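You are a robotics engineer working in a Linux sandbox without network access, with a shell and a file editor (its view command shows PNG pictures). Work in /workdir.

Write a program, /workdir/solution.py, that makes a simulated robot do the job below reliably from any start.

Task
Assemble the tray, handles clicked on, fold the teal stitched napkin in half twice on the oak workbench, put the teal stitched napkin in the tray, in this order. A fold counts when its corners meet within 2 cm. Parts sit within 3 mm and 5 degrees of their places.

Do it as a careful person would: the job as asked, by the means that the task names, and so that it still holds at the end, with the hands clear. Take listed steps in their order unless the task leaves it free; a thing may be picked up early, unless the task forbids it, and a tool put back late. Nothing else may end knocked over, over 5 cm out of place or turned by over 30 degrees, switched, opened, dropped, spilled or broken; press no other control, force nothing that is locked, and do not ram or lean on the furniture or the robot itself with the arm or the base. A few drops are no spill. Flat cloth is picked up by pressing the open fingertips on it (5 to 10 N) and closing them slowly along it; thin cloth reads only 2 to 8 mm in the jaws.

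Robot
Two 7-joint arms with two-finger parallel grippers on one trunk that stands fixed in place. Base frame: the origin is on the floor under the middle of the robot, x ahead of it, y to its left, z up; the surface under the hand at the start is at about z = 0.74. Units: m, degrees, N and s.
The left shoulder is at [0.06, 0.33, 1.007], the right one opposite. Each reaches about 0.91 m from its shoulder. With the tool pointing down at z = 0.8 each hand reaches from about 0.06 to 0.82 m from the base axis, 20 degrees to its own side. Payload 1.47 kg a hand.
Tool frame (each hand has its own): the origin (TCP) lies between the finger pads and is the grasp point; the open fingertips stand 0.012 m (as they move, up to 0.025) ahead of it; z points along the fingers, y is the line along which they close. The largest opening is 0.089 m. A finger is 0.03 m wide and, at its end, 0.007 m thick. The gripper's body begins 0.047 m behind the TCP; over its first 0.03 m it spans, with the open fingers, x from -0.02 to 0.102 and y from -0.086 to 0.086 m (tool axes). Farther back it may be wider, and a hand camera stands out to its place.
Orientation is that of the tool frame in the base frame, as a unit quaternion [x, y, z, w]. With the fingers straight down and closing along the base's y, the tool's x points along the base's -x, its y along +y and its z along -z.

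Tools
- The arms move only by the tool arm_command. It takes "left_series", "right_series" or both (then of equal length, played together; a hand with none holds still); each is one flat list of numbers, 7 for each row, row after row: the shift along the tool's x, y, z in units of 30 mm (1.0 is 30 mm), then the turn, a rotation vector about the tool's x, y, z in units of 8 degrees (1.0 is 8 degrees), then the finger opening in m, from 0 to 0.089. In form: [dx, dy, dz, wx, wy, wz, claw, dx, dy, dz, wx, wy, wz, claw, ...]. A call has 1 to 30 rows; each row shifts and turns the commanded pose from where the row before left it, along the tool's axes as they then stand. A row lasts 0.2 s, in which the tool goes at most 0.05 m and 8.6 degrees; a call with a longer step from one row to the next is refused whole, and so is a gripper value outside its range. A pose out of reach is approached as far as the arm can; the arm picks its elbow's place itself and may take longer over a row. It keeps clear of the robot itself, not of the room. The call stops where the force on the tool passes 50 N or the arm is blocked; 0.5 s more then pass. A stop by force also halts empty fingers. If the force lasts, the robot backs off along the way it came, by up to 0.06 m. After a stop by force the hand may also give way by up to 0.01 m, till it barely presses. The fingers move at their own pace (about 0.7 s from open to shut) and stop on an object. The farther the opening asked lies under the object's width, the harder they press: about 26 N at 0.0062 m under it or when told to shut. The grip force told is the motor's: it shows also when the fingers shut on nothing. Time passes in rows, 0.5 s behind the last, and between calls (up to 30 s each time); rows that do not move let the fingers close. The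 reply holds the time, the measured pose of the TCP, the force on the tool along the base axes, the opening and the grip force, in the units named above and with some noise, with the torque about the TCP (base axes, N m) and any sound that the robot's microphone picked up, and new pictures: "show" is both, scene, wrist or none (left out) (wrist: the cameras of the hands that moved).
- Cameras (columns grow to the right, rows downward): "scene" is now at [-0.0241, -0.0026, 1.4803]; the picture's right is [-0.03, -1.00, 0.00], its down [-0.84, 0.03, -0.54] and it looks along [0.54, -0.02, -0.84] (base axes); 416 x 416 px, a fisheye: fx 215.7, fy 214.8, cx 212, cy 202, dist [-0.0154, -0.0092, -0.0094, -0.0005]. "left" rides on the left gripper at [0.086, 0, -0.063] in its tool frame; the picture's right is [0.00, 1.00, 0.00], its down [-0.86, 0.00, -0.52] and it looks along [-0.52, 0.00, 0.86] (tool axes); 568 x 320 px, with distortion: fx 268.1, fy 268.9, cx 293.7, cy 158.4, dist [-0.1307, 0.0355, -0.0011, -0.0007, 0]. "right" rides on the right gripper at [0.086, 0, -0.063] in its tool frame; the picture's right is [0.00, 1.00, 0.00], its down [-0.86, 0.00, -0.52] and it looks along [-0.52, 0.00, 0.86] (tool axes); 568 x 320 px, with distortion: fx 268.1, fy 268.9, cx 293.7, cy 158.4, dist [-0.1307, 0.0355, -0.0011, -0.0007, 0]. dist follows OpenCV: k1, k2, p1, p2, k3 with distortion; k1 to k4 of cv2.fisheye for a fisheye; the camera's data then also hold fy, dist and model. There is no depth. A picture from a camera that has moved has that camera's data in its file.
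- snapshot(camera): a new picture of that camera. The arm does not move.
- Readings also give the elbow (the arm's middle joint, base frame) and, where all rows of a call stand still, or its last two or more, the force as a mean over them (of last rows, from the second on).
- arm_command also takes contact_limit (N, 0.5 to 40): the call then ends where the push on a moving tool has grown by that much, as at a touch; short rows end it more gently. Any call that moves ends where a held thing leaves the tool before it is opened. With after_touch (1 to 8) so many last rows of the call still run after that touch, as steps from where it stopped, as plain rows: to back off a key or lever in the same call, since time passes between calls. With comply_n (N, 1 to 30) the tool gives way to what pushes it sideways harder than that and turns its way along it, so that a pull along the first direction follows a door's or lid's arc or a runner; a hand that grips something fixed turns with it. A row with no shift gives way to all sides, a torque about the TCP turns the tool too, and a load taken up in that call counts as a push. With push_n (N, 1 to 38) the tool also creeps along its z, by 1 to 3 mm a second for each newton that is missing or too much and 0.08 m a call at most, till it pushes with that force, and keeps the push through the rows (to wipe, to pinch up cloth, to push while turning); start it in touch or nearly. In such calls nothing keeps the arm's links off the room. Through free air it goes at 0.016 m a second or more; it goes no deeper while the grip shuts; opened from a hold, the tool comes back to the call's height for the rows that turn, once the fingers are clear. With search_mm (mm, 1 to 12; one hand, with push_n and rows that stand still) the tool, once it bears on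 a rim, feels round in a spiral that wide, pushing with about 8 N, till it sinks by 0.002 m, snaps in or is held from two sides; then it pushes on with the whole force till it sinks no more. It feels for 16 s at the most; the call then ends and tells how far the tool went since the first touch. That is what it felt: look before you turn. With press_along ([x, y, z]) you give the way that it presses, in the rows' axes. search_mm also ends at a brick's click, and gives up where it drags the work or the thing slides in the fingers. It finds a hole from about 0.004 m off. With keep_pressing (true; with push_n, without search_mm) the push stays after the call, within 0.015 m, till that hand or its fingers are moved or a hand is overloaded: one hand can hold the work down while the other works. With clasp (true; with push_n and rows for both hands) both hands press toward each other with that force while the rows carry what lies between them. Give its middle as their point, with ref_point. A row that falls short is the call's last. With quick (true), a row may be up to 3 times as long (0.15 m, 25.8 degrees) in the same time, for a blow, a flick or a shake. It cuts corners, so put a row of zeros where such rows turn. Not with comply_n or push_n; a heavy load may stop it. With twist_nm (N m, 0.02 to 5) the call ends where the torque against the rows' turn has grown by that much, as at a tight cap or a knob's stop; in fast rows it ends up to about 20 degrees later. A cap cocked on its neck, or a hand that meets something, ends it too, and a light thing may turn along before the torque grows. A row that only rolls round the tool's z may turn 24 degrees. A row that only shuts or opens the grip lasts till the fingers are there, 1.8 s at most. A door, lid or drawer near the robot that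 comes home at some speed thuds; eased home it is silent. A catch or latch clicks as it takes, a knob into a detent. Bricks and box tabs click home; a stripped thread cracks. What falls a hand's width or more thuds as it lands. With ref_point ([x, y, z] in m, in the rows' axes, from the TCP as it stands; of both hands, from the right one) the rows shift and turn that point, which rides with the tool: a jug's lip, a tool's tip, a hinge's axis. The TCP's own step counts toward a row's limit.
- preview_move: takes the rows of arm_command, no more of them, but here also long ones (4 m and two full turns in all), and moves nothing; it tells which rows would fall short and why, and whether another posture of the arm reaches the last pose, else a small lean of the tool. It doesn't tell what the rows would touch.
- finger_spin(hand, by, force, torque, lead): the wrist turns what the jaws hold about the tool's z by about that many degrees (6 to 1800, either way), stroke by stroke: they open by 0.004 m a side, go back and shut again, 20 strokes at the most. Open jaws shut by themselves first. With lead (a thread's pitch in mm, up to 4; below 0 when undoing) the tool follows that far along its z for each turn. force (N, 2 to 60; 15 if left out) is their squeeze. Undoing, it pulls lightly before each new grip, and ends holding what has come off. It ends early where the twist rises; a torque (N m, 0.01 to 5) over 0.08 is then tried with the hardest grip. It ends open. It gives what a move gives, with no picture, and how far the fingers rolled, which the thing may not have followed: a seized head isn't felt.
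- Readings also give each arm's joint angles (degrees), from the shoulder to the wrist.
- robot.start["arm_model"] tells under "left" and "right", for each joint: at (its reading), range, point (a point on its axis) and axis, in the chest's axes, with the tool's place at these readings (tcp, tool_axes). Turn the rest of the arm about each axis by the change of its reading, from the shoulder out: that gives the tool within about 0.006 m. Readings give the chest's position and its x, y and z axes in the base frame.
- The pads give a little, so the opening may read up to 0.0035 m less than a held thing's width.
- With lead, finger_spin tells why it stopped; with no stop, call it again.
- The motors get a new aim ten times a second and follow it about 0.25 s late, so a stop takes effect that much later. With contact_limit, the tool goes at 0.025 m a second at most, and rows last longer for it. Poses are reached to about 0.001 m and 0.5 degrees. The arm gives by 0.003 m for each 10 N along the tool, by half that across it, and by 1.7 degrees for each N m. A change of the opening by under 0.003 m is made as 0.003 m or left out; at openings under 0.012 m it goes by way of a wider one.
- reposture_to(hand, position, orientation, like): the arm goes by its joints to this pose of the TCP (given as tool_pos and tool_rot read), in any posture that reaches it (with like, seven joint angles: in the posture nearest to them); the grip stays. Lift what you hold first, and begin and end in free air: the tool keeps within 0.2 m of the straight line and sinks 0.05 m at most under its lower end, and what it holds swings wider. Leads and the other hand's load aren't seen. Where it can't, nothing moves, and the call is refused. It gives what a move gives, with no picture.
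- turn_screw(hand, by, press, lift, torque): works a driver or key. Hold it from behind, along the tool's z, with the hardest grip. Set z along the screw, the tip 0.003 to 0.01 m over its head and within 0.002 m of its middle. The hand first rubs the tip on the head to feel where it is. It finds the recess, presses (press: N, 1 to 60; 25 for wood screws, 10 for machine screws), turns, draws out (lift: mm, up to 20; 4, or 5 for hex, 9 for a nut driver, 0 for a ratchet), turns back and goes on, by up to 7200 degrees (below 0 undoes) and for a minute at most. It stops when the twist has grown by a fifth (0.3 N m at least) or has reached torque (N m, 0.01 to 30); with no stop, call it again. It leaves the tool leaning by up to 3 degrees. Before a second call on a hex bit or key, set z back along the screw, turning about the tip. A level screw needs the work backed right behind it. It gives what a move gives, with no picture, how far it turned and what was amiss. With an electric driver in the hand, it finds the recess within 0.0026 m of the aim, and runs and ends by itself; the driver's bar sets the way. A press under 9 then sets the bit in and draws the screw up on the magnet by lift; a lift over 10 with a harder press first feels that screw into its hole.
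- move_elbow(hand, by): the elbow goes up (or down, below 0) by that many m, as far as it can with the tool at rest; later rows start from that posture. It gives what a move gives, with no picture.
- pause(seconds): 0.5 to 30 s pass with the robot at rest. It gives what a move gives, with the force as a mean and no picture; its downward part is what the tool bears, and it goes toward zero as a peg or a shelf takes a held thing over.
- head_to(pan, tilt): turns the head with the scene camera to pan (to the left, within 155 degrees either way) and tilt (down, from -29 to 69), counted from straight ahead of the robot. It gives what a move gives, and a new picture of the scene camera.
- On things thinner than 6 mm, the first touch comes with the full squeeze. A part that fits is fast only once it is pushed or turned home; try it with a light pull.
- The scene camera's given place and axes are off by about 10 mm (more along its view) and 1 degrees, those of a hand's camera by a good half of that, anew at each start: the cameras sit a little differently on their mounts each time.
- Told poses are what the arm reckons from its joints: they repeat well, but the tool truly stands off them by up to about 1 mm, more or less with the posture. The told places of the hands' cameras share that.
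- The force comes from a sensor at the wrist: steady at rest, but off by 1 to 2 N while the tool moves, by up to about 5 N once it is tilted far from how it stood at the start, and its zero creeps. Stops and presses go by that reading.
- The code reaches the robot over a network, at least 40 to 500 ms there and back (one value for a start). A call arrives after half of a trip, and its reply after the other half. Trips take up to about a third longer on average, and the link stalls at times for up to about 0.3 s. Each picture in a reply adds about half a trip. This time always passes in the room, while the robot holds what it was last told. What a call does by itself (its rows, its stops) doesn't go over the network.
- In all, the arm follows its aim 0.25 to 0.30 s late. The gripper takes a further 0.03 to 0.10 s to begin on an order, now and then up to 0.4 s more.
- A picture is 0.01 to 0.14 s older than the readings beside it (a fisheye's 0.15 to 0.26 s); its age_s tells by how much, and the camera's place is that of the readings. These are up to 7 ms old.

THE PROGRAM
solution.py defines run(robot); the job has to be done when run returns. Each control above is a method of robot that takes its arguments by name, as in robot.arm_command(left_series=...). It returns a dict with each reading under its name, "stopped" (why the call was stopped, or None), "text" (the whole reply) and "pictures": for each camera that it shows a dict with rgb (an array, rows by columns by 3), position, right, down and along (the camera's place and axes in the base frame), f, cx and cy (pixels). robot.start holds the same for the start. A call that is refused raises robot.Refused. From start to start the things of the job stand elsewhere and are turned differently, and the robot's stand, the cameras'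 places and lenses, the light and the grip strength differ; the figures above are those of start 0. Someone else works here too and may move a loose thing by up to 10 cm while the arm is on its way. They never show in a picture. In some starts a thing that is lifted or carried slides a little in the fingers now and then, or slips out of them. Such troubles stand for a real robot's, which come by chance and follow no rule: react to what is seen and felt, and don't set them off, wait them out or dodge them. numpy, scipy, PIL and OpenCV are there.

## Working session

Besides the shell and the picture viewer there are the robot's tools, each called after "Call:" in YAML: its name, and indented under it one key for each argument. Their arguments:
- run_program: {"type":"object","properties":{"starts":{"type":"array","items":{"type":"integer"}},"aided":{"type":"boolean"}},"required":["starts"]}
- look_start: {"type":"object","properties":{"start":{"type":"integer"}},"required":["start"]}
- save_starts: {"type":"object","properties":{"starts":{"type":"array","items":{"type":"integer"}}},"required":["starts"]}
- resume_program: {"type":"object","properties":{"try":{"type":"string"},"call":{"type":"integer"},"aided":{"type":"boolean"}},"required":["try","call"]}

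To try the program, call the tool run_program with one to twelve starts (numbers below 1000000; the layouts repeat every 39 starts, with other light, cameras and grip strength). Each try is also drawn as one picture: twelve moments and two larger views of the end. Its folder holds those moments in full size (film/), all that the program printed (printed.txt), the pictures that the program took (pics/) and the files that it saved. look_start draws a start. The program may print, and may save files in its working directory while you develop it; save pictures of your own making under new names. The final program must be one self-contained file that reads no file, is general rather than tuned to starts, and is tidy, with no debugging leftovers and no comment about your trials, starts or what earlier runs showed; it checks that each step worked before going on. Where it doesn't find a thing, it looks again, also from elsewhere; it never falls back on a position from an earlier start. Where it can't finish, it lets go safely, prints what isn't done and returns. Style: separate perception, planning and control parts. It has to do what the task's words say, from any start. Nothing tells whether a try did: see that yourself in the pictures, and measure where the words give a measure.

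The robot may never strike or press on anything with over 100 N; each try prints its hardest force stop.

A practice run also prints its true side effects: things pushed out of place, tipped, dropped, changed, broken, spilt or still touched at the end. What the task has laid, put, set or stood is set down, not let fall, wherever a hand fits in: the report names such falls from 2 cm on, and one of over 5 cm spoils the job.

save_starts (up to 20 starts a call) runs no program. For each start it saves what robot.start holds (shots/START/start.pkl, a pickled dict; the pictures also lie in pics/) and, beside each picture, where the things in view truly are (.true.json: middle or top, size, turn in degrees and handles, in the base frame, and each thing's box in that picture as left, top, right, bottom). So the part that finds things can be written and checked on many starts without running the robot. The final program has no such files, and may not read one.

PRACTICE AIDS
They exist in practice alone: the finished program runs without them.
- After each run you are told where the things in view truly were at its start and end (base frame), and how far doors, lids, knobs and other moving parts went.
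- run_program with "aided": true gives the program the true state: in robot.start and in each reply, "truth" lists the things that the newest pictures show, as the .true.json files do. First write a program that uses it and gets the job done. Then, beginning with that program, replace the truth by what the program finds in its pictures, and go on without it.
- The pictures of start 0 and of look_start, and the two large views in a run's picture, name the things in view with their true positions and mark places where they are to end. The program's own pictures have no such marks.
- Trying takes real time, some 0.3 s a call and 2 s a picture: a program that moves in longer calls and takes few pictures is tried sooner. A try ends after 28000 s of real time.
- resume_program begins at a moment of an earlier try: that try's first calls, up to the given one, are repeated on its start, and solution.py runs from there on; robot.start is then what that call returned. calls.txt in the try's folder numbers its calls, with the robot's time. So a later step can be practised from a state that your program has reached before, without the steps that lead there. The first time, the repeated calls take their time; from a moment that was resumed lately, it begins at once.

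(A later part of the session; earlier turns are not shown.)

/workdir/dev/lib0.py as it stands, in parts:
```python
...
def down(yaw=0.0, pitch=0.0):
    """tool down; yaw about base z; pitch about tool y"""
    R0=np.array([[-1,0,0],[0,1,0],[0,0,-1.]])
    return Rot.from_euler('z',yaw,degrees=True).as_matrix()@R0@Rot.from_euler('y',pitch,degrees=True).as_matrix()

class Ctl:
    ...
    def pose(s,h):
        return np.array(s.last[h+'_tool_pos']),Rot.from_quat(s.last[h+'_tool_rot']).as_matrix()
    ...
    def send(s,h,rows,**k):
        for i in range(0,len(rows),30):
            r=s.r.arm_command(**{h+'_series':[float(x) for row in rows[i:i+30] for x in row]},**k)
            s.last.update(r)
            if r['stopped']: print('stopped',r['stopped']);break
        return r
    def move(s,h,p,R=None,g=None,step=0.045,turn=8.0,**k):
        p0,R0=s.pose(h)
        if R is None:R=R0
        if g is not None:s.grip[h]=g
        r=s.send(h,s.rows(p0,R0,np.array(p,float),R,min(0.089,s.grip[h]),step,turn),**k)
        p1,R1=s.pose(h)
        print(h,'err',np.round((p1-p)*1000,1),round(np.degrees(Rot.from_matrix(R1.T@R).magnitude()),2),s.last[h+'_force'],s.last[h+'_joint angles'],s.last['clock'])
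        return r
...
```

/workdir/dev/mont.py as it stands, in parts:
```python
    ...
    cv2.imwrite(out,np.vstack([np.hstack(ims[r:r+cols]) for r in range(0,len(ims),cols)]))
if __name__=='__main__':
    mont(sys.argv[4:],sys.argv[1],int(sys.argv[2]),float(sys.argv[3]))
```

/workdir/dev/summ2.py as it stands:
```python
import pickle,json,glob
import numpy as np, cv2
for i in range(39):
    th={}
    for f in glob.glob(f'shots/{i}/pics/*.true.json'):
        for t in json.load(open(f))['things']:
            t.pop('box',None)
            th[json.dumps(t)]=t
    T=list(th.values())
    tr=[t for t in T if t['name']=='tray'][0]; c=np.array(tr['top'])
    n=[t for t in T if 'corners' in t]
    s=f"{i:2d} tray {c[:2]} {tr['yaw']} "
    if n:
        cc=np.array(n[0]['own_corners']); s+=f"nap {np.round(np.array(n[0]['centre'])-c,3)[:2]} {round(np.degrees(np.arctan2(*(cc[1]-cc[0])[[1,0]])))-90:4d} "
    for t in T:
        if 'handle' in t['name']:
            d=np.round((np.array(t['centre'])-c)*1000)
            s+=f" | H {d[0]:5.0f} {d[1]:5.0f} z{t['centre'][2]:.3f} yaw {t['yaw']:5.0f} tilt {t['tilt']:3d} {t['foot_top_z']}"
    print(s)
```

View /workdir/dev/v.png

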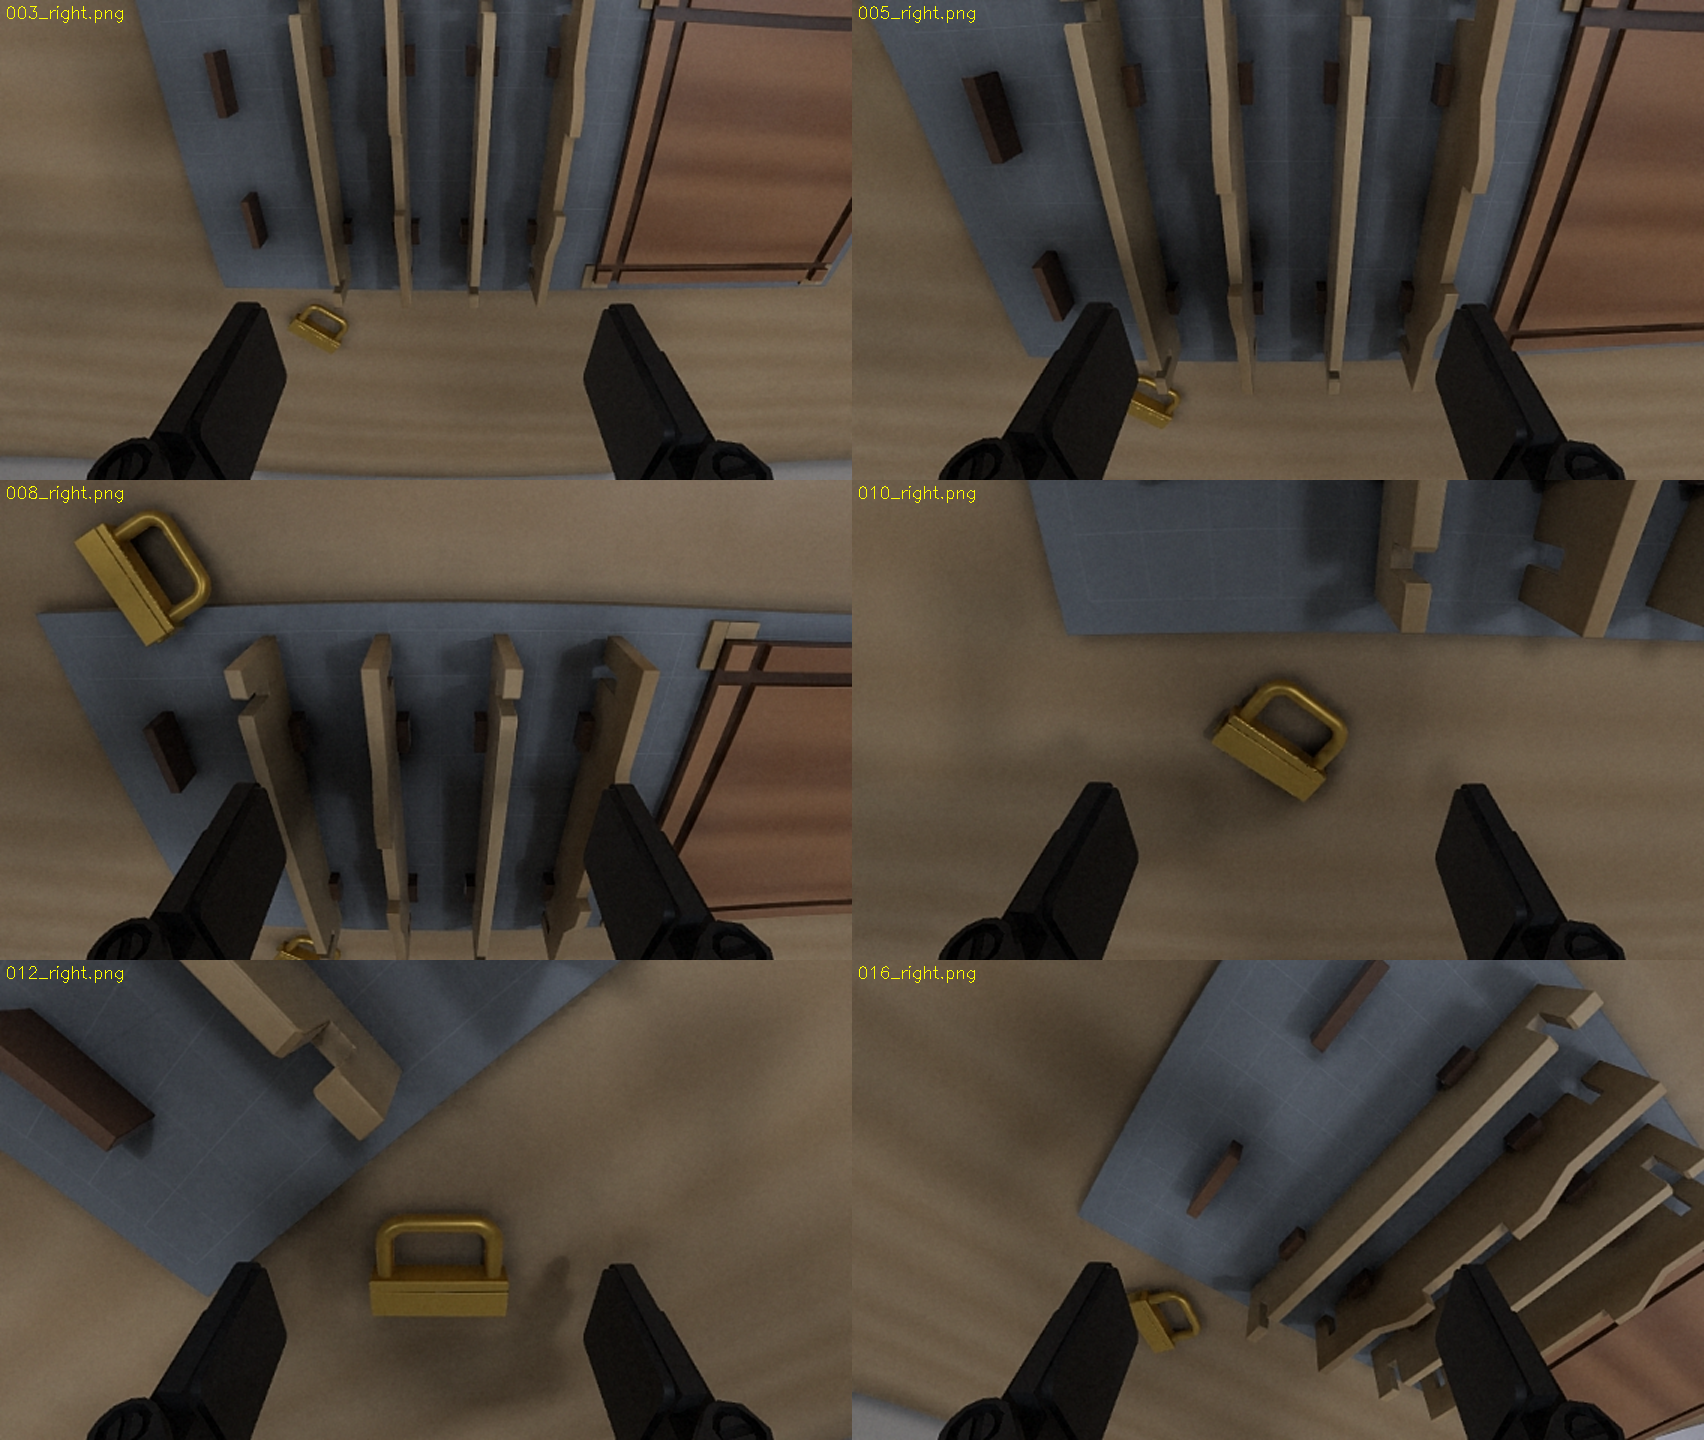

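View /workdir/dev/v2.png

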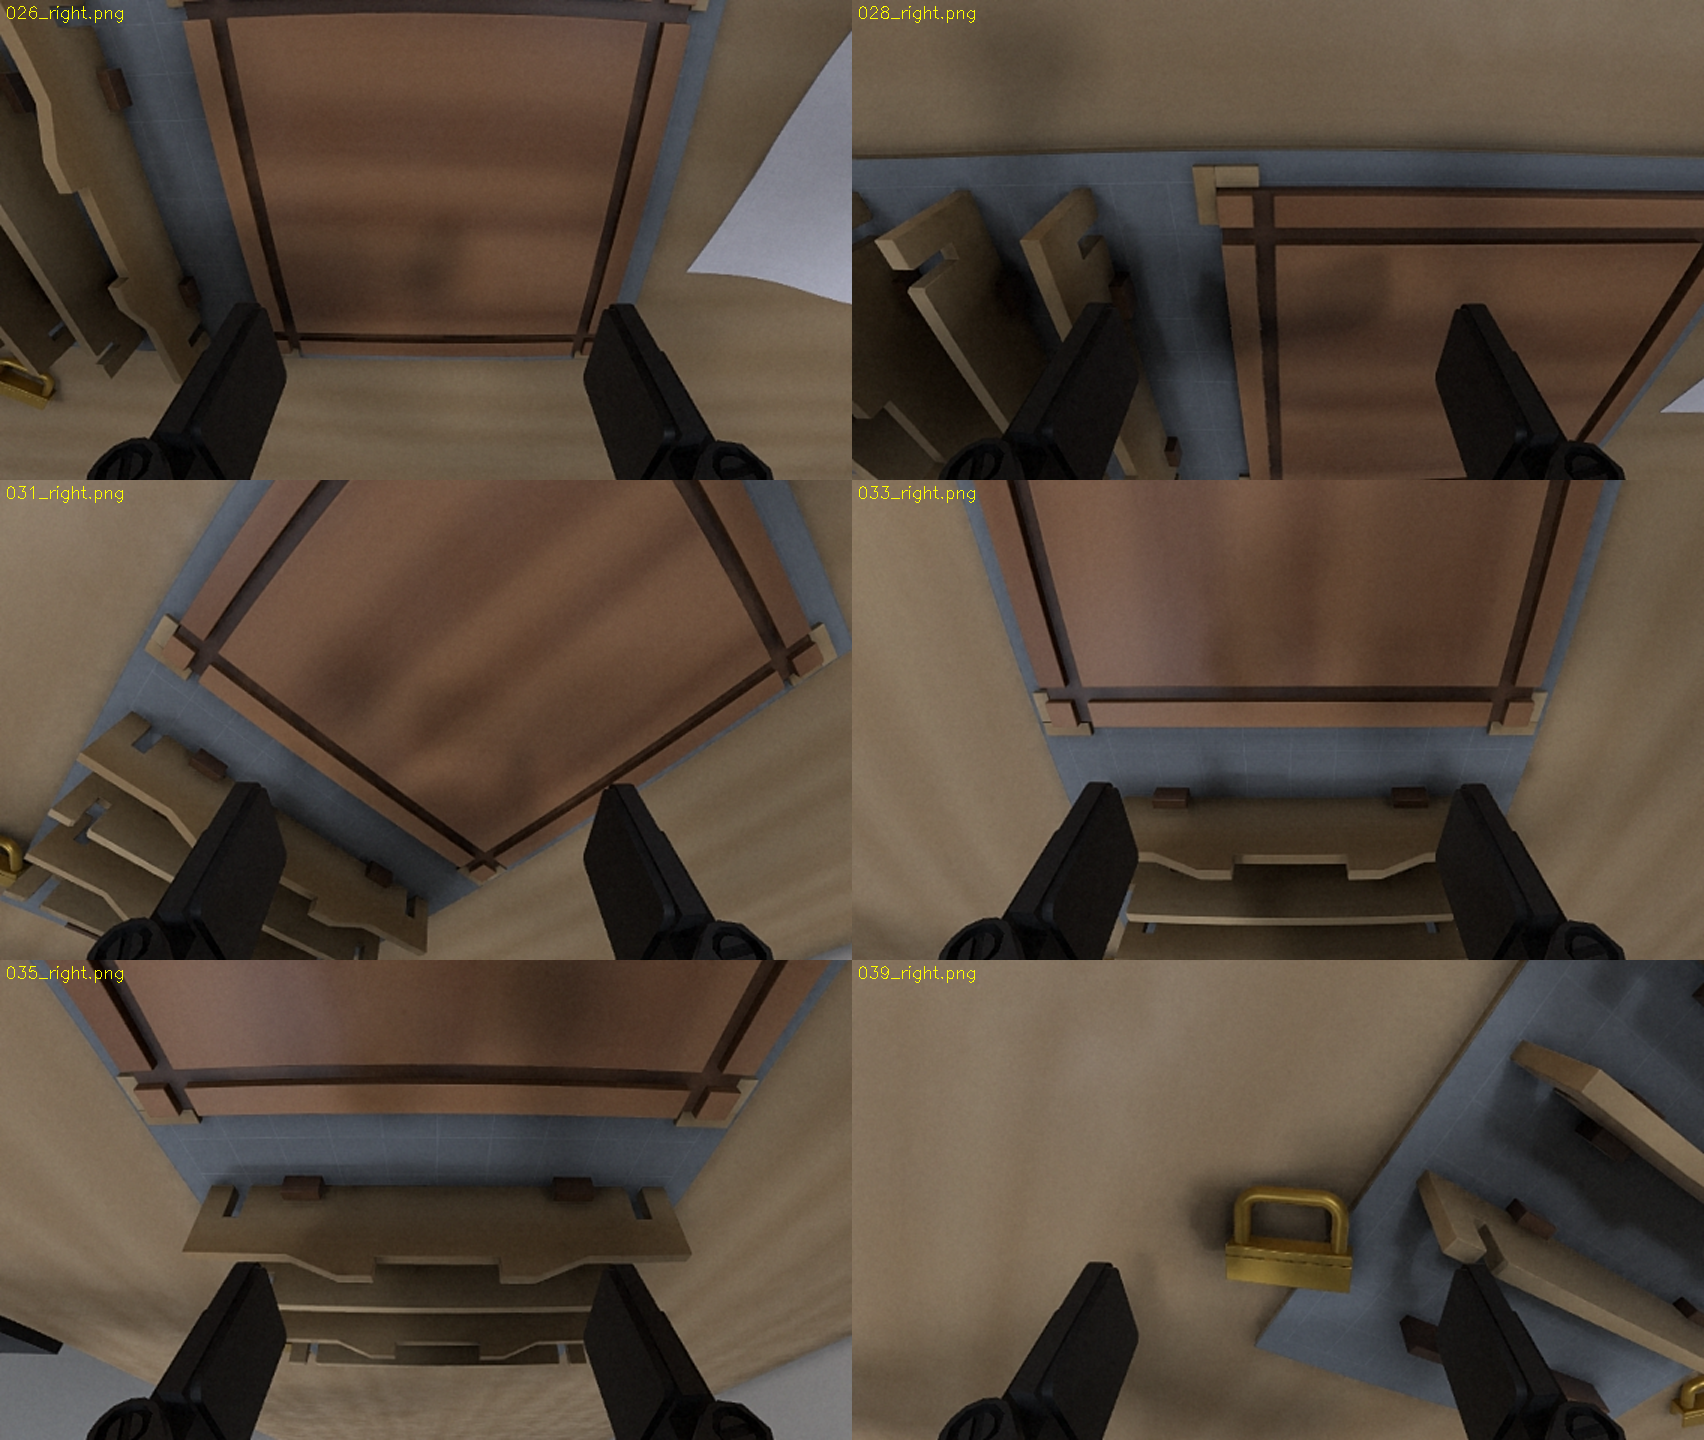

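View /workdir/runs/004_start0/film.png

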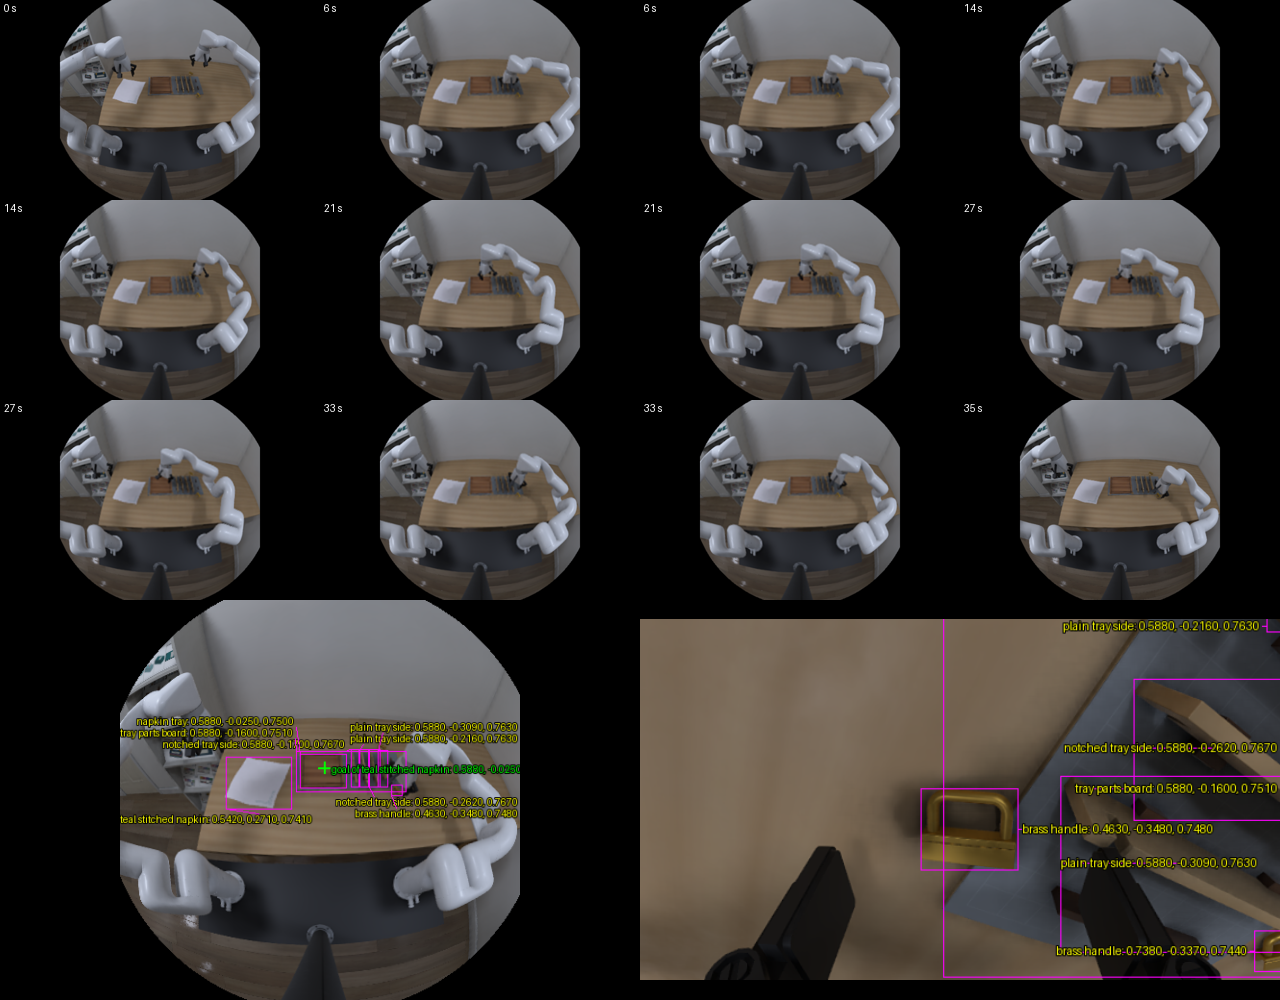

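```bash
cd /workdir && ls runs/004_start0/film; python3 - <<'E'
import pickle
r=pickle.load(open('runs/004_start0/snap_5.pkl','rb'))
print(r['truth']); print({k:v for k,v in r['pictures']['right'].items() if k!='rgb'})
E
```

```text
00_0s.png
01_6s.png
02_6s.png
03_14s.png
04_14s.png
05_21s.png
06_21s.png
07_27s.png
08_27s.png
09_33s.png
10_33s.png
11_35s.png
[{'name': 'notched tray side', 'centre': [0.588, -0.17, 0.767], 'size': [0.196, 0.006, 0.042], 'yaw': 0.0, 'tilt': 0, 'foot_top_z': [0.746, 0.788]}, {'name': 'plain tray side', 'centre': [0.588, -0.216, 0.763], 'size': [0.196, 0.006, 0.034], 'yaw': 0.0, 'tilt': 0, 'foot_top_z': [0.746, 0.78]}, {'name': 'notched tray side', 'centre': [0.588, -0.262, 0.767], 'size': [0.196, 0.006, 0.042], 'yaw': 0.0, 'tilt': 0, 'foot_top_z': [0.746, 0.788]}, {'name': 'plain tray side', 'centre': [0.588, -0.308, 0.763], 'size': [0.196, 0.006, 0.034], 'yaw': 0.0, 'tilt': 0, 'foot_top_z': [0.746, 0.78]}, {'name': 'brass handle', 'centre': [0.738, -0.337, 0.744], 'size': [0.044, 0.01, 0.036], 'yaw': -130.0, 'tilt': 97, 'foot_top_z': [0.738, 0.751]}, {'name': 'brass handle', 'centre': [0.463, -0.348, 0.748], 'size': [0.044, 0.01, 0.036], 'yaw': -152.0, 'tilt': 101, 'foot_top_z': [0.736, 0.76]}, {'name': 'teal stitched napkin', 'centre': [0.542, 0.271, 0.741], 'corners': [[0.395, 0.182, 0.743], [0.634, 0.118, 0.741], [0.694, 0.354, 0.742], [0.456, 0.418, 0.741]], 'top_z': 0.743, 'own_corners': [[0.634, 0.118, 0.741], [0.694, 0.354, 0.742], [0.456, 0.418, 0.741], [0.395, 0.182, 0.743]], 'lies_open': 1.0}, {'name': 'oak workbench', 'top': [0.598, -0.34, 0.74], 'size': [1.69, 0.79], 'yaw': -90.0}, {'name': 'tray', 'top': [0.588, -0.025, 0.754], 'size': [0.16, 0.16], 'yaw': -90.0}, {'name': 'tray parts board', 'centre': [0.588, -0.16, 0.751],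 'size': [0.5, 0.22, 0.022], 'yaw': -90.0, 'tilt': 0, 'foot_top_z': [0.74, 0.762]}, {'name': 'napkin tray', 'centre': [0.588, -0.025, 0.75], 'size': [0.196, 0.196, 0.008], 'yaw': -90.0, 'tilt': 0, 'foot_top_z': [0.746, 0.754]}]
{'position': array([ 0.6711, -0.2808,  0.8378]), 'right': array([ 0.6413,  0.7673, -0.0017]), 'down': array([ 0.658 , -0.5487,  0.5159]), 'along': array([ 0.3949, -0.3319, -0.8567]), 'f': 268.1, 'cx': 293.7, 'cy': 158.4, 'fy': 268.9, 'dist': array([-0.1307,  0.0355, -0.0011, -0.0007,  0.    ]), 'model': 'radial', 'age_s': 0.022}
```

```bash
cd /workdir && cat > dev/meas.py <<'E'
import numpy as np, cv2, pickle, glob
from scipy.spatial.transform import Rotation as Rot
from scipy.optimize import least_squares
from scipy.ndimage import map_coordinates, gaussian_filter
def load(run,ids,h='right'):
    return [pickle.load(open(f'{run}/snap_{i}.pkl','rb'))['pictures'][h] for i in ids]
def campose(p,c):
    R=np.array([p['right'],p['down'],p['along']]).T
    u,_,vt=np.linalg.svd(R);R=u@vt
    return p['position']+R@c[:3], R@Rot.from_rotvec(c[3:6]).as_matrix()
def proj(p,c,P):
    o,R=campose(p,c); q=(np.asarray(P)-o)@R
    x=q[...,0]/q[...,2];y=q[...,1]/q[...,2];r2=x*x+y*y
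    k1,k2,p1,p2,k3=p['dist'];s=1+k1*r2+k2*r2**2+k3*r2**3
    u=x*s+2*p1*x*y+p2*(r2+2*x*x); v=y*s+p1*(r2+2*y*y)+2*p2*x*y
    k=1+(c[6] if len(c)>6 else 0)
    return np.stack([u*p['f']*k+p['cx'],v*p['fy']*k+p['cy']],-1)
def rect(p,c,O,U,V,nu,nv):
    g=np.array(O)+np.arange(nv)[:,None,None]*np.array(V)+np.arange(nu)[None,:,None]*np.array(U)
    m=proj(p,c,g).astype(np.float32)
    return cv2.remap(p['rgb'][:,:,::-1].copy(),m[...,0],m[...,1],cv2.INTER_CUBIC)
def grid(im,u0,v0,du,dv,step=10):
    im=np.clip(im*1.6,0,255).astype(np.uint8)
    H,W=im.shape[:2]
    for k in range(-1000,1000,step):
        x=int(round((k-u0)/du)); y=int(round((k-v0)/dv))
        if 0<=x<W: 
            for yy in range(0,H,12): im[yy:yy+2,x]=(0,255,0)
            cv2.putText(im,str(k),(x+2,12),0,0.4,(0,255,255),1)
        if 0<=y<H:
            for xx in range(0,W,12): im[y,xx:xx+2]=(0,255,0)
            cv2.putText(im,str(k),(2,y-2),0,0.4,(0,255,255),1)
    return im
if __name__=='__main__':
    P=load('runs/004_start0',[1,2,3,4,5,6,10,11,12,13,14,15])
    T=np.array([0.588,-0.025,0.74])
    segs=[]
    def seg(a,b): segs.append((np.array(a)/1000+T,np.array(b)/1000+T))
    for y in(-191,-283):
        for d in(-3,3): seg([-75,y+d,40],[75,y+d,40])
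    for s in(-1,1):
        seg([s*98,-70,14],[s*98,70,14]); seg([-70,s*98,14],[70,s*98,14])
        seg([s*110,-380,6],[s*110,-290,6]); seg([s*110,-80,6],[s*110,80,6])
    seg([-100,-385,6],[100,-385,6]);seg([-100,115,6],[100,115,6])
    pts=np.concatenate([a+(b-a)*np.linspace(0,1,25)[:,None] for a,b in segs]); dirs=np.concatenate([[(b-a)/np.linalg.norm(b-a)]*25 for a,b in segs])
    c=np.zeros(6)
    for rng in(12,8,5,3,2,2):
        obs=[]
        for p in P:
            o,R=campose(p,c); q=(pts-o)@R
            uv=proj(p,c,pts); t=proj(p,c,pts+dirs*1e-4)-uv; n=np.stack([-t[:,1],t[:,0]],1); n/=np.linalg.norm(n,axis=1)[:,None]
            ok=(q[:,2]>0.03)&(np.abs(q[:,0]/q[:,2])<1.3)&(uv[:,0]>12)&(uv[:,0]<556)&(uv[:,1]>12)&(uv[:,1]<308)&~((uv[:,1]>195)&(np.abs(uv[:,0]-285)>85))
            s=np.arange(-rng,rng+.01,.25); S=uv[ok,None]+s[None,:,None]*n[ok,None]
            im=gaussian_filter(p['rgb'].astype(float),(0.7,0.7,0))
            g=sum((map_coordinates(im[...,k],(S+.5*n[ok,None])[...,::-1].transpose(2,0,1),order=1)-map_coordinates(im[...,k],(S-.5*n[ok,None])[...,::-1].transpose(2,0,1),order=1))**2 for k in range(3))**.5
            j=(g*np.exp(-(s/rng)**2/2)).argmax(1); good=g.max(1)>5
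            obs.append((p,pts[ok][good],n[ok][good],S[np.arange(len(j)),j][good]))
        f=lambda c:np.concatenate([((proj(p,c,X)-m)*n).sum(1) for p,X,n,m in obs])
        r=least_squares(f,c,loss='cauchy',f_scale=rng/4,x_scale=1e-3);c=r.x
        print(rng,np.round(c[:3]*1000,2),np.round(np.degrees(c[3:6]),2),np.median(np.abs(r.fun)),len(r.fun))
    np.save('dev/c0.npy',c)
    for p,X,n,m in obs: print(np.round(np.median(np.abs(((proj(p,c,X)-m)*n).sum(1))),2),len(X),end='; ')
    a=grid(rect(P[10],c,T+[.11,-.142,.06],[-1/7000,0,0],[0,0,-1/7000],1540,420),110,60,-1/7,-1/7)
    b=grid(rect(P[7],c,T+[-.125,-.125,.014],[0,1/10000,0],[1/10000,0,0],770,600),-125,-125,.1,.1)
    d=grid(rect(P[9],c,T+[.125,-.125,.014],[-1/10000,0,0],[0,1/10000,0],770,600),125,-125,-.1,.1)
    cv2.imwrite('dev/v.png',np.vstack([a,np.hstack([b,d])]))
E
python3 dev/meas.py
```

```text
12 [ 0.59  4.41 -2.52] [-0.45  0.01 -0.01] 1.011825500922038 1121
8 [ 0.25  5.09 -2.74] [-0.41  0.11 -0.01] 0.6499310659193192 1216
5 [ 0.35  5.37 -2.74] [-0.32  0.1  -0.11] 0.4998341734384438 1217
3 [ 0.45  5.45 -2.76] [-0.27  0.08 -0.14] 0.4789010002515599 1213
2 [ 0.42  5.7  -2.68] [-0.21  0.09 -0.15] 0.42472871066980095 1211
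2 [ 0.45  5.68 -2.69] [-0.21  0.08 -0.15] 0.47111087002051566 1207
0.25 223; 0.26 129; 0.28 117; 1.21 31; 0.25 26; 0.25 102; 0.26 116; 0.71 68; 0.5 88; 0.76 106; 1.27 172; 0.26 29; 
```

View /workdir/dev/v.png

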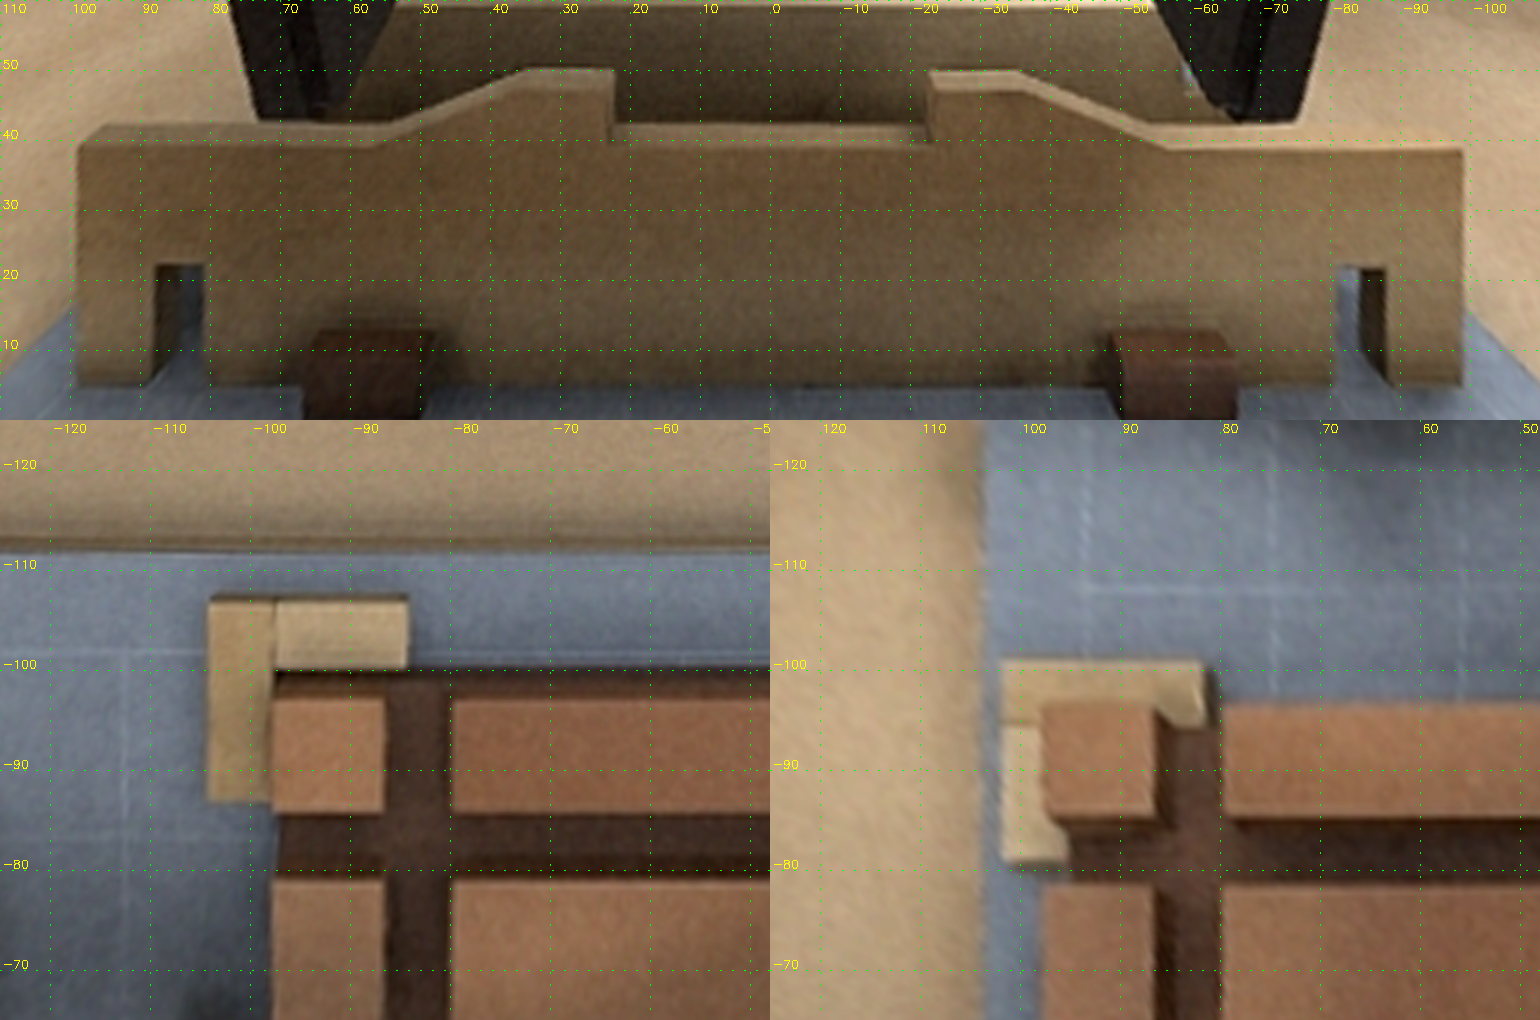

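Call:
save_starts:
  starts: [39,40,42,81]

```text
shots/39: start.pkl, pics/000_scene.true.json, pics/000_right.true.json, pics/000_left.true.json
shots/40: start.pkl, pics/000_scene.true.json, pics/000_right.true.json, pics/000_left.true.json
shots/42: start.pkl, pics/000_scene.true.json, pics/000_right.true.json, pics/000_left.true.json
shots/81: start.pkl, pics/000_scene.true.json, pics/000_right.true.json, pics/000_left.true.json
```

```bash
cd /workdir && sed -i 's/for i in range(39):/import sys\nfor i in (map(int,sys.argv[1:]) if sys.argv[1:] else range(39)):/' dev/summ2.py && python3 dev/summ2.py 0 39 1 40 3 42 81; python3 - <<'E'
import pickle,cv2,numpy as np,sys
sys.path.insert(0,'dev')
ims=[]
for i in [3,42,81]:
    s=pickle.load(open(f'shots/{i}/start.pkl','rb'))
    ims.append(cv2.resize(s['pictures']['scene']['rgb'][90:220,180:360,::-1],None,fx=3,fy=3,interpolation=cv2.INTER_CUBIC))
cv2.imwrite('dev/v.png',np.hstack(ims))
for i in [0,39,1,2,3,4,5,6,7,8,9,10]:
    s=pickle.load(open(f'shots/{i}/start.pkl','rb'))
    p=s['pictures']['right'];q=s['pictures']['left'];print(i,p['f'],p['fy'],p['cx'],p['cy'],p['dist'],p['rgb'].shape,q['f'],s['right_joint angles'],s['left_joint angles'])
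E
```

```text
 0 tray [ 0.588 -0.025] -90.0 nap [-0.046  0.296]  -14  | H   150  -312 z0.744 yaw  -130 tilt  97 [0.738, 0.751] | H  -125  -323 z0.748 yaw  -152 tilt 101 [0.736, 0.76]
39 tray [ 0.588 -0.025] -90.0 nap [-0.046  0.296]  -14  | H   150  -312 z0.744 yaw  -130 tilt  97 [0.738, 0.751] | H  -125  -323 z0.748 yaw  -152 tilt 101 [0.736, 0.76]
 1 tray [ 0.588 -0.025] -90.0 nap [0.032 0.314]  -19  | H    48   -94 z0.758 yaw  -125 tilt  97 [0.751, 0.765] | H    -8  -359 z0.750 yaw    47 tilt  97 [0.744, 0.757]
40 tray [ 0.588 -0.025] -90.0 nap [0.032 0.314]  -19  | H    48   -94 z0.758 yaw  -125 tilt  97 [0.751, 0.765] | H    -8  -359 z0.750 yaw    47 tilt  97 [0.744, 0.757]
 3 tray [ 0.688 -0.075] -90.0 nap [0.019 0.284]    1  | H    32  -472 z0.744 yaw    -5 tilt  97 [0.738, 0.751]
42 tray [ 0.688 -0.075] -90.0 nap [0.019 0.284]    1  | H    32  -472 z0.744 yaw    -5 tilt  97 [0.738, 0.751]
81 tray [ 0.688 -0.075] -90.0 nap [0.019 0.284]    1  | H    32  -472 z0.744 yaw    -5 tilt  97 [0.738, 0.751]
0 268.1 268.9 293.7 158.4 [-0.1307  0.0355 -0.0011 -0.0007  0.    ] (320, 568, 3) 268.1 [113.4, -40.3, -87.9, 99.3, -40.7, 84.1, -149.0] [96.3, -24.8, -71.4, 118.0, -24.8, 71.9, -145.2]
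39 268.1 268.9 293.7 158.4 [-0.1307  0.0355 -0.0011 -0.0007  0.    ] (320, 568, 3) 268.1 [83.3, -18.3, -49.8, 115.3, -14.2, 77.2, -141.8] [38.3, -18.7, -14.6, 117.9, -4.7, 80.3, -154.8]
1 268.1 268.9 293.7 158.4 [-0.1307  0.0355 -0.0011 -0.0007  0.    ] (320, 568, 3) 268.1 [-13.5, 8.3, -29.9, 97.6, 4.4, 75.2, 135.7] [38.5, -18.2, -14.6, 118.0, -4.6, 79.7, -154.5]
2 268.1 268.9 293.7 158.4 [-0.1307  0.0355 -0.0011 -0.0007  0.    ] (320, 568, 3) 268.1 [-33.5, -15.0, -17.3, 126.9, -4.8, 67.6, 131.6] [36.1, -10.0, 3.6, 113.3, 0.8, 76.6, -140.5]
3 268.1 268.9 293.7 158.4 [-0.1307  0.0355 -0.0011 -0.0007  0.    ] (320, 568, 3) 268.1 [-47.0, -15.2, -2.1, 121.4, -0.5, 73.7, 131.1] [27.3, -5.3, 2.4, 113.9, 0.2, 71.5, -150.3]
4 268.1 268.9 293.7 158.4 [-0.1307  0.0355 -0.0011 -0.0007  0.    ] (320, 568, 3) 268.1 [100.5, -33.1, -68.1, 122.2, -31.8, 74.0, -134.2] [60.7, -21.2, -21.6, 116.5, -7.7, 83.4, -138.6]
5 268.1 268.9 293.7 158.4 [-0.1307  0.0355 -0.0011 -0.0007  0.    ] (320, 568, 3) 268.1 [93.8, -27.1, -68.8, 118.3, -26.2, 73.9, -144.8] [37.4, -21.0, -14.7, 118.0, -5.3, 82.4, -155.7]
6 268.1 268.9 293.7 158.4 [-0.1307  0.0355 -0.0011 -0.0007  0.    ] (320, 568, 3) 268.1 [83.0, -27.1, -47.9, 114.9, -19.7, 84.3, -139.6] [38.3, -20.2, -15.7, 124.0, -5.4, 75.4, -154.9]
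7 268.1 268.9 293.7 158.4 [-0.1307  0.0355 -0.0011 -0.0007  0.    ] (320, 568, 3) 268.1 [80.4, -30.7, -48.1, 123.6, -22.8, 79.0, -138.9] [67.5, -18.2, -42.0, 114.7, -12.3, 79.4, -150.8]
8 268.1 268.9 293.7 158.4 [-0.1307  0.0355 -0.0011 -0.0007  0.    ] (320, 568, 3) 268.1 [-8.8, -18.8, -33.2, 118.0, -10.4, 78.1, 141.5] [60.4, -19.6, -20.9, 115.8, -6.9, 82.6, -138.5]
9 268.1 268.9 293.7 158.4 [-0.1307  0.0355 -0.0011 -0.0007  0.    ] (320, 568, 3) 268.1 [-38.1, 7.8, -3.5, 102.0, 0.6, 70.2, 138.3] [39.5, -10.8, -13.2, 125.0, -2.7, 65.6, -152.4]
10 268.1 268.9 293.7 158.4 [-0.1307  0.0355 -0.0011 -0.0007  0.    ] (320, 568, 3) 268.1 [91.7, -37.2, -66.2, 117.5, -34.0, 81.3, -143.4] [26.7, 1.1, 7.0, 112.8, -0.1, 66.0, -146.2]
```

View /workdir/dev/v.png

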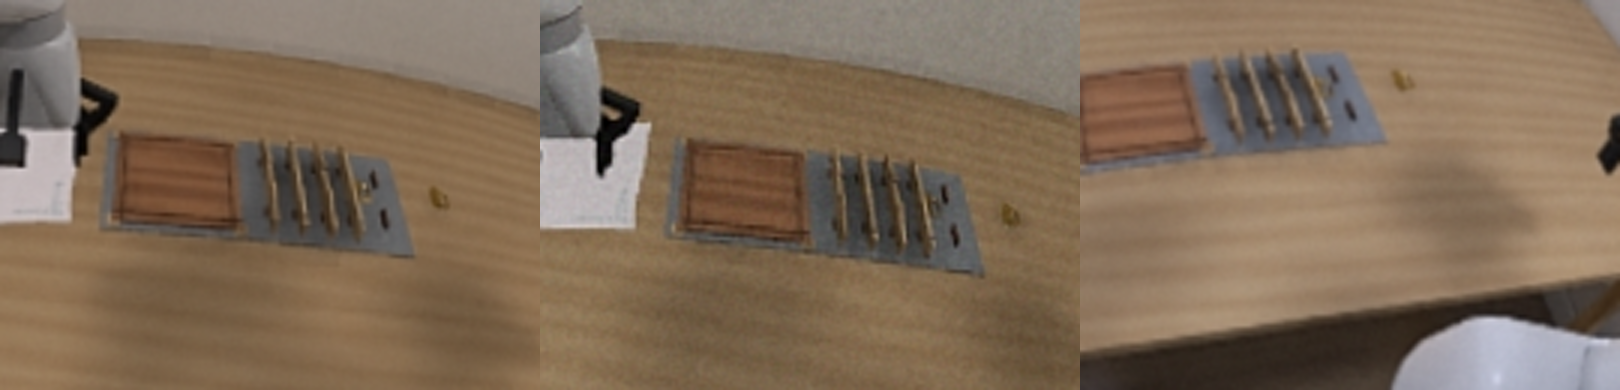

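```bash
cd /workdir && cat > dev/kin0.py <<'E'
class Kin:
    def __init__(s,start,h):
        m=start['arm_model'][h]; A=np.array(start['chest axes']).T; o=np.array(start['chest position'])
        s.at=np.radians(m['at']); s.pt=np.array(m['point'])@A.T+o; s.ax=np.array(m['axis'])@A.T; s.ax/=np.linalg.norm(s.ax,axis=1)[:,None]
        s.tcp=A@np.array(m['tcp'])+o; s.R=A@np.array(m['tool_axes']).T; s.lim=np.radians(m['range'])
    def fk(s,q):
        R=np.eye(3);t=np.zeros(3);P=[];W=[]
        Rs=Rot.from_rotvec(s.ax*(q-s.at)[:,None]).as_matrix()
        for i in range(7):
            P.append(R@s.pt[i]+t);W.append(R@s.ax[i])
            t=t+R@(s.pt[i]-Rs[i]@s.pt[i]);R=R@Rs[i]
        return R@s.tcp+t,R@s.R,np.array(P),np.array(W)
    def ik(s,p,R,q,rest=None):
        q=q.copy()
        for it in range(100):
            x,Rx,P,W=s.fk(q); e=np.r_[p-x,Rot.from_matrix(R@Rx.T).as_rotvec()*0.3]
            J=np.r_[np.cross(W,x-P).T,W.T*0.3]; Ji=J.T@np.linalg.inv(J@J.T+1e-4*np.eye(6))
            d=Ji@e
            if rest is not None and it<60: d+=(np.eye(7)-Ji@J)@(np.array([0,0,1,0,0,0,0])*(rest-q))*0.3
            q=np.clip(q+d*min(1,0.3/np.abs(d).max()),s.lim[:,0],s.lim[:,1])
        return q,np.linalg.norm(e)
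E
cat dev/lib0.py dev/kin0.py > solution.py; cat >> solution.py <<'E'
def run(robot):
    c=Ctl(robot); h='right'
    K=Kin(robot.start,h)
    p=np.array([0.55,-0.2,0.95]);R=down(180)
    q,e=K.ik(p,R,np.radians([0,0,0,100,0,80,0.]),np.zeros(7)); print(np.degrees(q),e)
    r=robot.reposture_to(hand=h,position=list(p),orientation=list(Rot.from_matrix(R).as_quat()),like=list(np.degrees(q))); c.last.update(r); print(r['text'])
    def show(tag):
        r=robot.snapshot(camera=h)['pictures'][h]
        Rc=np.array([r['right'],r['down'],r['along']]).T
        print(tag,c.last[h+'_tool_pos'],c.last[h+'_tool_rot'],r['position'],r['right'],r['along'],c.last[h+'_joint angles'],c.last['clock'])
    show('a')
    c.move(h,[0.588,-0.216,0.85],down(180)); show('b')
    c.last.update(robot.pause(seconds=1)); show('pause')
    for i in range(3):
        c.send(h,[[0,0,0,0,0,0,0.089]]); show('zero')
    for i in range(4):
        c.send(h,[[0,0.2/30,0,0,0,0,0.089]]); show('0.2y')
    for i in range(4):
        c.send(h,[[0,-0.2/30,0,0,0,0,0.089]]); show('-0.2y')
    for i in range(4):
        c.send(h,[[0,0,0,0,0,0.1/8,0.089]]); show('0.1deg')
    for i in range(3):
        c.send(h,[[0,0,0,0,0,-0.1/8,0.089]]); show('-0.1deg')
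    print(robot.preview_move(right_series=[0,0,0,0,0,30,0.089,0,0,0,0,0,3,0.089])) 
    print(robot.preview_move(right_series=[1,0,0,0,0,0,0.089])) 
    for pp,yw in [([0.5,-0.025,0.85],180),([0.5,-0.025,0.85],90),([0.7,0.05,0.85],90),([0.7,-0.5,0.85],200),([0.4,-0.3,0.8],270),([0.7,-0.1,0.8],270),([0.588,-0.216,0.85],180)]:
        c.move(h,pp,down(yw)); print(np.round(K.fk(np.radians(c.last[h+'_joint angles']))[0]-c.pose(h)[0],4), c.last[h+'_elbow'])
E
```

```text
(no output)
```

Call:
run_program:
  starts: [0]
  aided: true

```text
start 0: the program ran to its end; ended at 47 s after 51 calls; force stops 0; side effects: none; picture: runs/006_start0/film.png
truly, at the start (base frame, m): notched tray side middle [0.588, -0.17, 0.767], turned 0.0 degrees; plain tray side middle [0.588, -0.216, 0.763], turned 0.0 degrees; notched tray side middle [0.588, -0.262, 0.767], turned 0.0 degrees; plain tray side middle [0.588, -0.308, 0.763], turned 0.0 degrees; brass handle middle [0.738, -0.337, 0.744], turned -130.0 degrees; brass handle middle [0.463, -0.348, 0.748], turned -152.0 degrees; teal stitched napkin middle [0.542, 0.271, 0.741], its own corners [[0.634, 0.118, 0.741], [0.694, 0.354, 0.742], [0.456, 0.418, 0.741], [0.395, 0.182, 0.743]], 100% lying open; oak workbench top [0.598, -0.34, 0.74], turned -90.0 degrees; tray top [0.588, -0.025, 0.754], turned -90.0 degrees; tray parts board middle [0.588, -0.16, 0.751], turned -90.0 degrees; napkin tray middle [0.588, -0.025, 0.75], turned -90.0 degrees
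truly, at the end (base frame, m): notched tray side middle [0.591, -0.17, 0.767], turned 0.0 degrees; plain tray side middle [0.588, -0.216, 0.763], turned 0.0 degrees; notched tray side middle [0.588, -0.262, 0.767], turned 0.0 degrees; plain tray side middle [0.588, -0.308, 0.763], turned 0.0 degrees; brass handle middle [0.738, -0.337, 0.744], turned -130.0 degrees; brass handle middle [0.463, -0.348, 0.748], turned -152.0 degrees; teal stitched napkin middle [0.542, 0.271, 0.741], its own corners [[0.634, 0.118, 0.741], [0.694, 0.354, 0.742], [0.456, 0.418, 0.741], [0.395, 0.182, 0.743]], 100% lying open; oak workbench top [0.598, -0.34, 0.74], turned -90.0 degrees; tray top [0.588, -0.025, 0.754], turned -90.0 degrees; tray parts board middle [0.588, -0.16, 0.751], turned -90.0 degrees; napkin tray middle [0.588, -0.025, 0.75], turned -90.0 degrees
': [0.196, 0.006, 0.034], 'yaw': 0.0, 'tilt': 0, 'foot_top_z': [0.746, 0.78]}, {'name': 'notched tray side', 'centre': [0.588, -0.262, 0.767], 'size': [0.196, 0.006, 0.042], 'yaw': 0.0, 'tilt': 0, 'foot_top_z': [0.746, 0.788]}, {'name': 'plain tray side', 'centre': [0.588, -0.308, 0.763], 'size': [0.196, 0.006, 0.034], 'yaw': 0.0, 'tilt': 0, 'foot_top_z': [0.746, 0.78]}, {'name': 'brass handle', 'centre': [0.738, -0.337, 0.744], 'size': [0.044, 0.01, 0.036], 'yaw': -130.0, 'tilt': 97, 'foot_top_z': [0.738, 0.751]}, {'name': 'brass handle', 'centre': [0.463, -0.348, 0.748], 'size': [0.044, 0.01, 0.036], 'yaw': -152.0, 'tilt': 101, 'foot_top_z': [0.736, 0.76]}, {'name': 'teal stitched napkin', 'centre': [0.542, 0.271, 0.741], 'corners': [[0.395, 0.182, 0.743], [0.634, 0.118, 0.741], [0.694, 0.354, 0.742], [0.456, 0.418, 0.741]], 'top_z': 0.743, 'own_corners': [[0.634, 0.118, 0.741], [0.694, 0.354, 0.742], [0.456, 0.418, 0.741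], [0.395, 0.182, 0.743]], 'lies_open': 1.0}, {'name': 'oak workbench', 'top': [0.598, -0.34, 0.74], 'size': [1.69, 0.79], 'yaw': -90.0}, {'name': 'tray', 'top': [0.588, -0.025, 0.754], 'size': [0.16, 0.16], 'yaw': -90.0}, {'name': 'tray parts board', 'centre': [0.588, -0.16, 0.751], 'size': [0.5, 0.22, 0.022], 'yaw': -90.0, 'tilt': 0, 'foot_top_z': [0.74, 0.762]}, {'name': 'napkin tray', 'centre': [0.588, -0.025, 0.75], 'size': [0.196, 0.196, 0.008], 'yaw': -90.0, 'tilt': 0, 'foot_top_z': [0.746, 0.754]}], 'pictures': {}}
right err [ 0.2 -0.2  0.2] 0.2 [0.1, -0.1, 0.0] [29.9, 20.2, 5.2, 111.1, -2.3, 48.6, 36.2] 27.6
[-0.0001  0.0006  0.    ] [0.188, -0.251, 1.264]
right err [0.1 0.3 0.5] 0.23 [-0.1, 0.1, 0.3] [42.0, 20.5, -7.8, 110.7, 3.5, 49.2, 122.5] 31.4
[-0.0004  0.0004 -0.0003] [0.1771, -0.234, 1.2632]
right err [-24.2 -10.   -1.5] 0.23 [-0.1, 0.0, 0.0] [32.2, 72.7, -6.4, 21.8, 6.2, 85.7, 119.6] 33.3
[-0.0001  0.0004 -0.0003] [0.3129, -0.177, 1.044]
right err [-0.5  1.3  1.6] 0.26 [-0.1, 0.0, 0.0] [-20.0, 44.6, 8.1, 71.8, -6.5, 63.8, -31.4] 37.8
[-0.0003  0.0009  0.0004] [0.2909, -0.406, 1.1788]
right err [-0.2  0.8  0.4] 0.3 [-0.6, 0.0, -0.1] [-20.4, -6.0, 26.4, 155.1, 5.4, 30.1, -88.9] 40.2
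[0.0002 0.0001 0.0003] [0.083, -0.3141, 1.3029]
right err [ 1.4 -3.3  0.3] 0.34 [-0.1, 0.2, 0.0] [5.6, 55.7, 23.6, 64.4, -21.5, 64.0, -60.5] 43.5
[ 0.0001 -0.0007 -0.0004] [0.3261, -0.283, 1.1319]
right err [ 0.2  1.2 -1.1] 0.16 [-0.1, 0.0, 0.0] [3.1, 21.5, 10.0, 109.7, -4.6, 49.2, 15.4] 47.3
[-0.0002  0.0004 -0.0002] [0.2151, -0.3129, 1.261]
```

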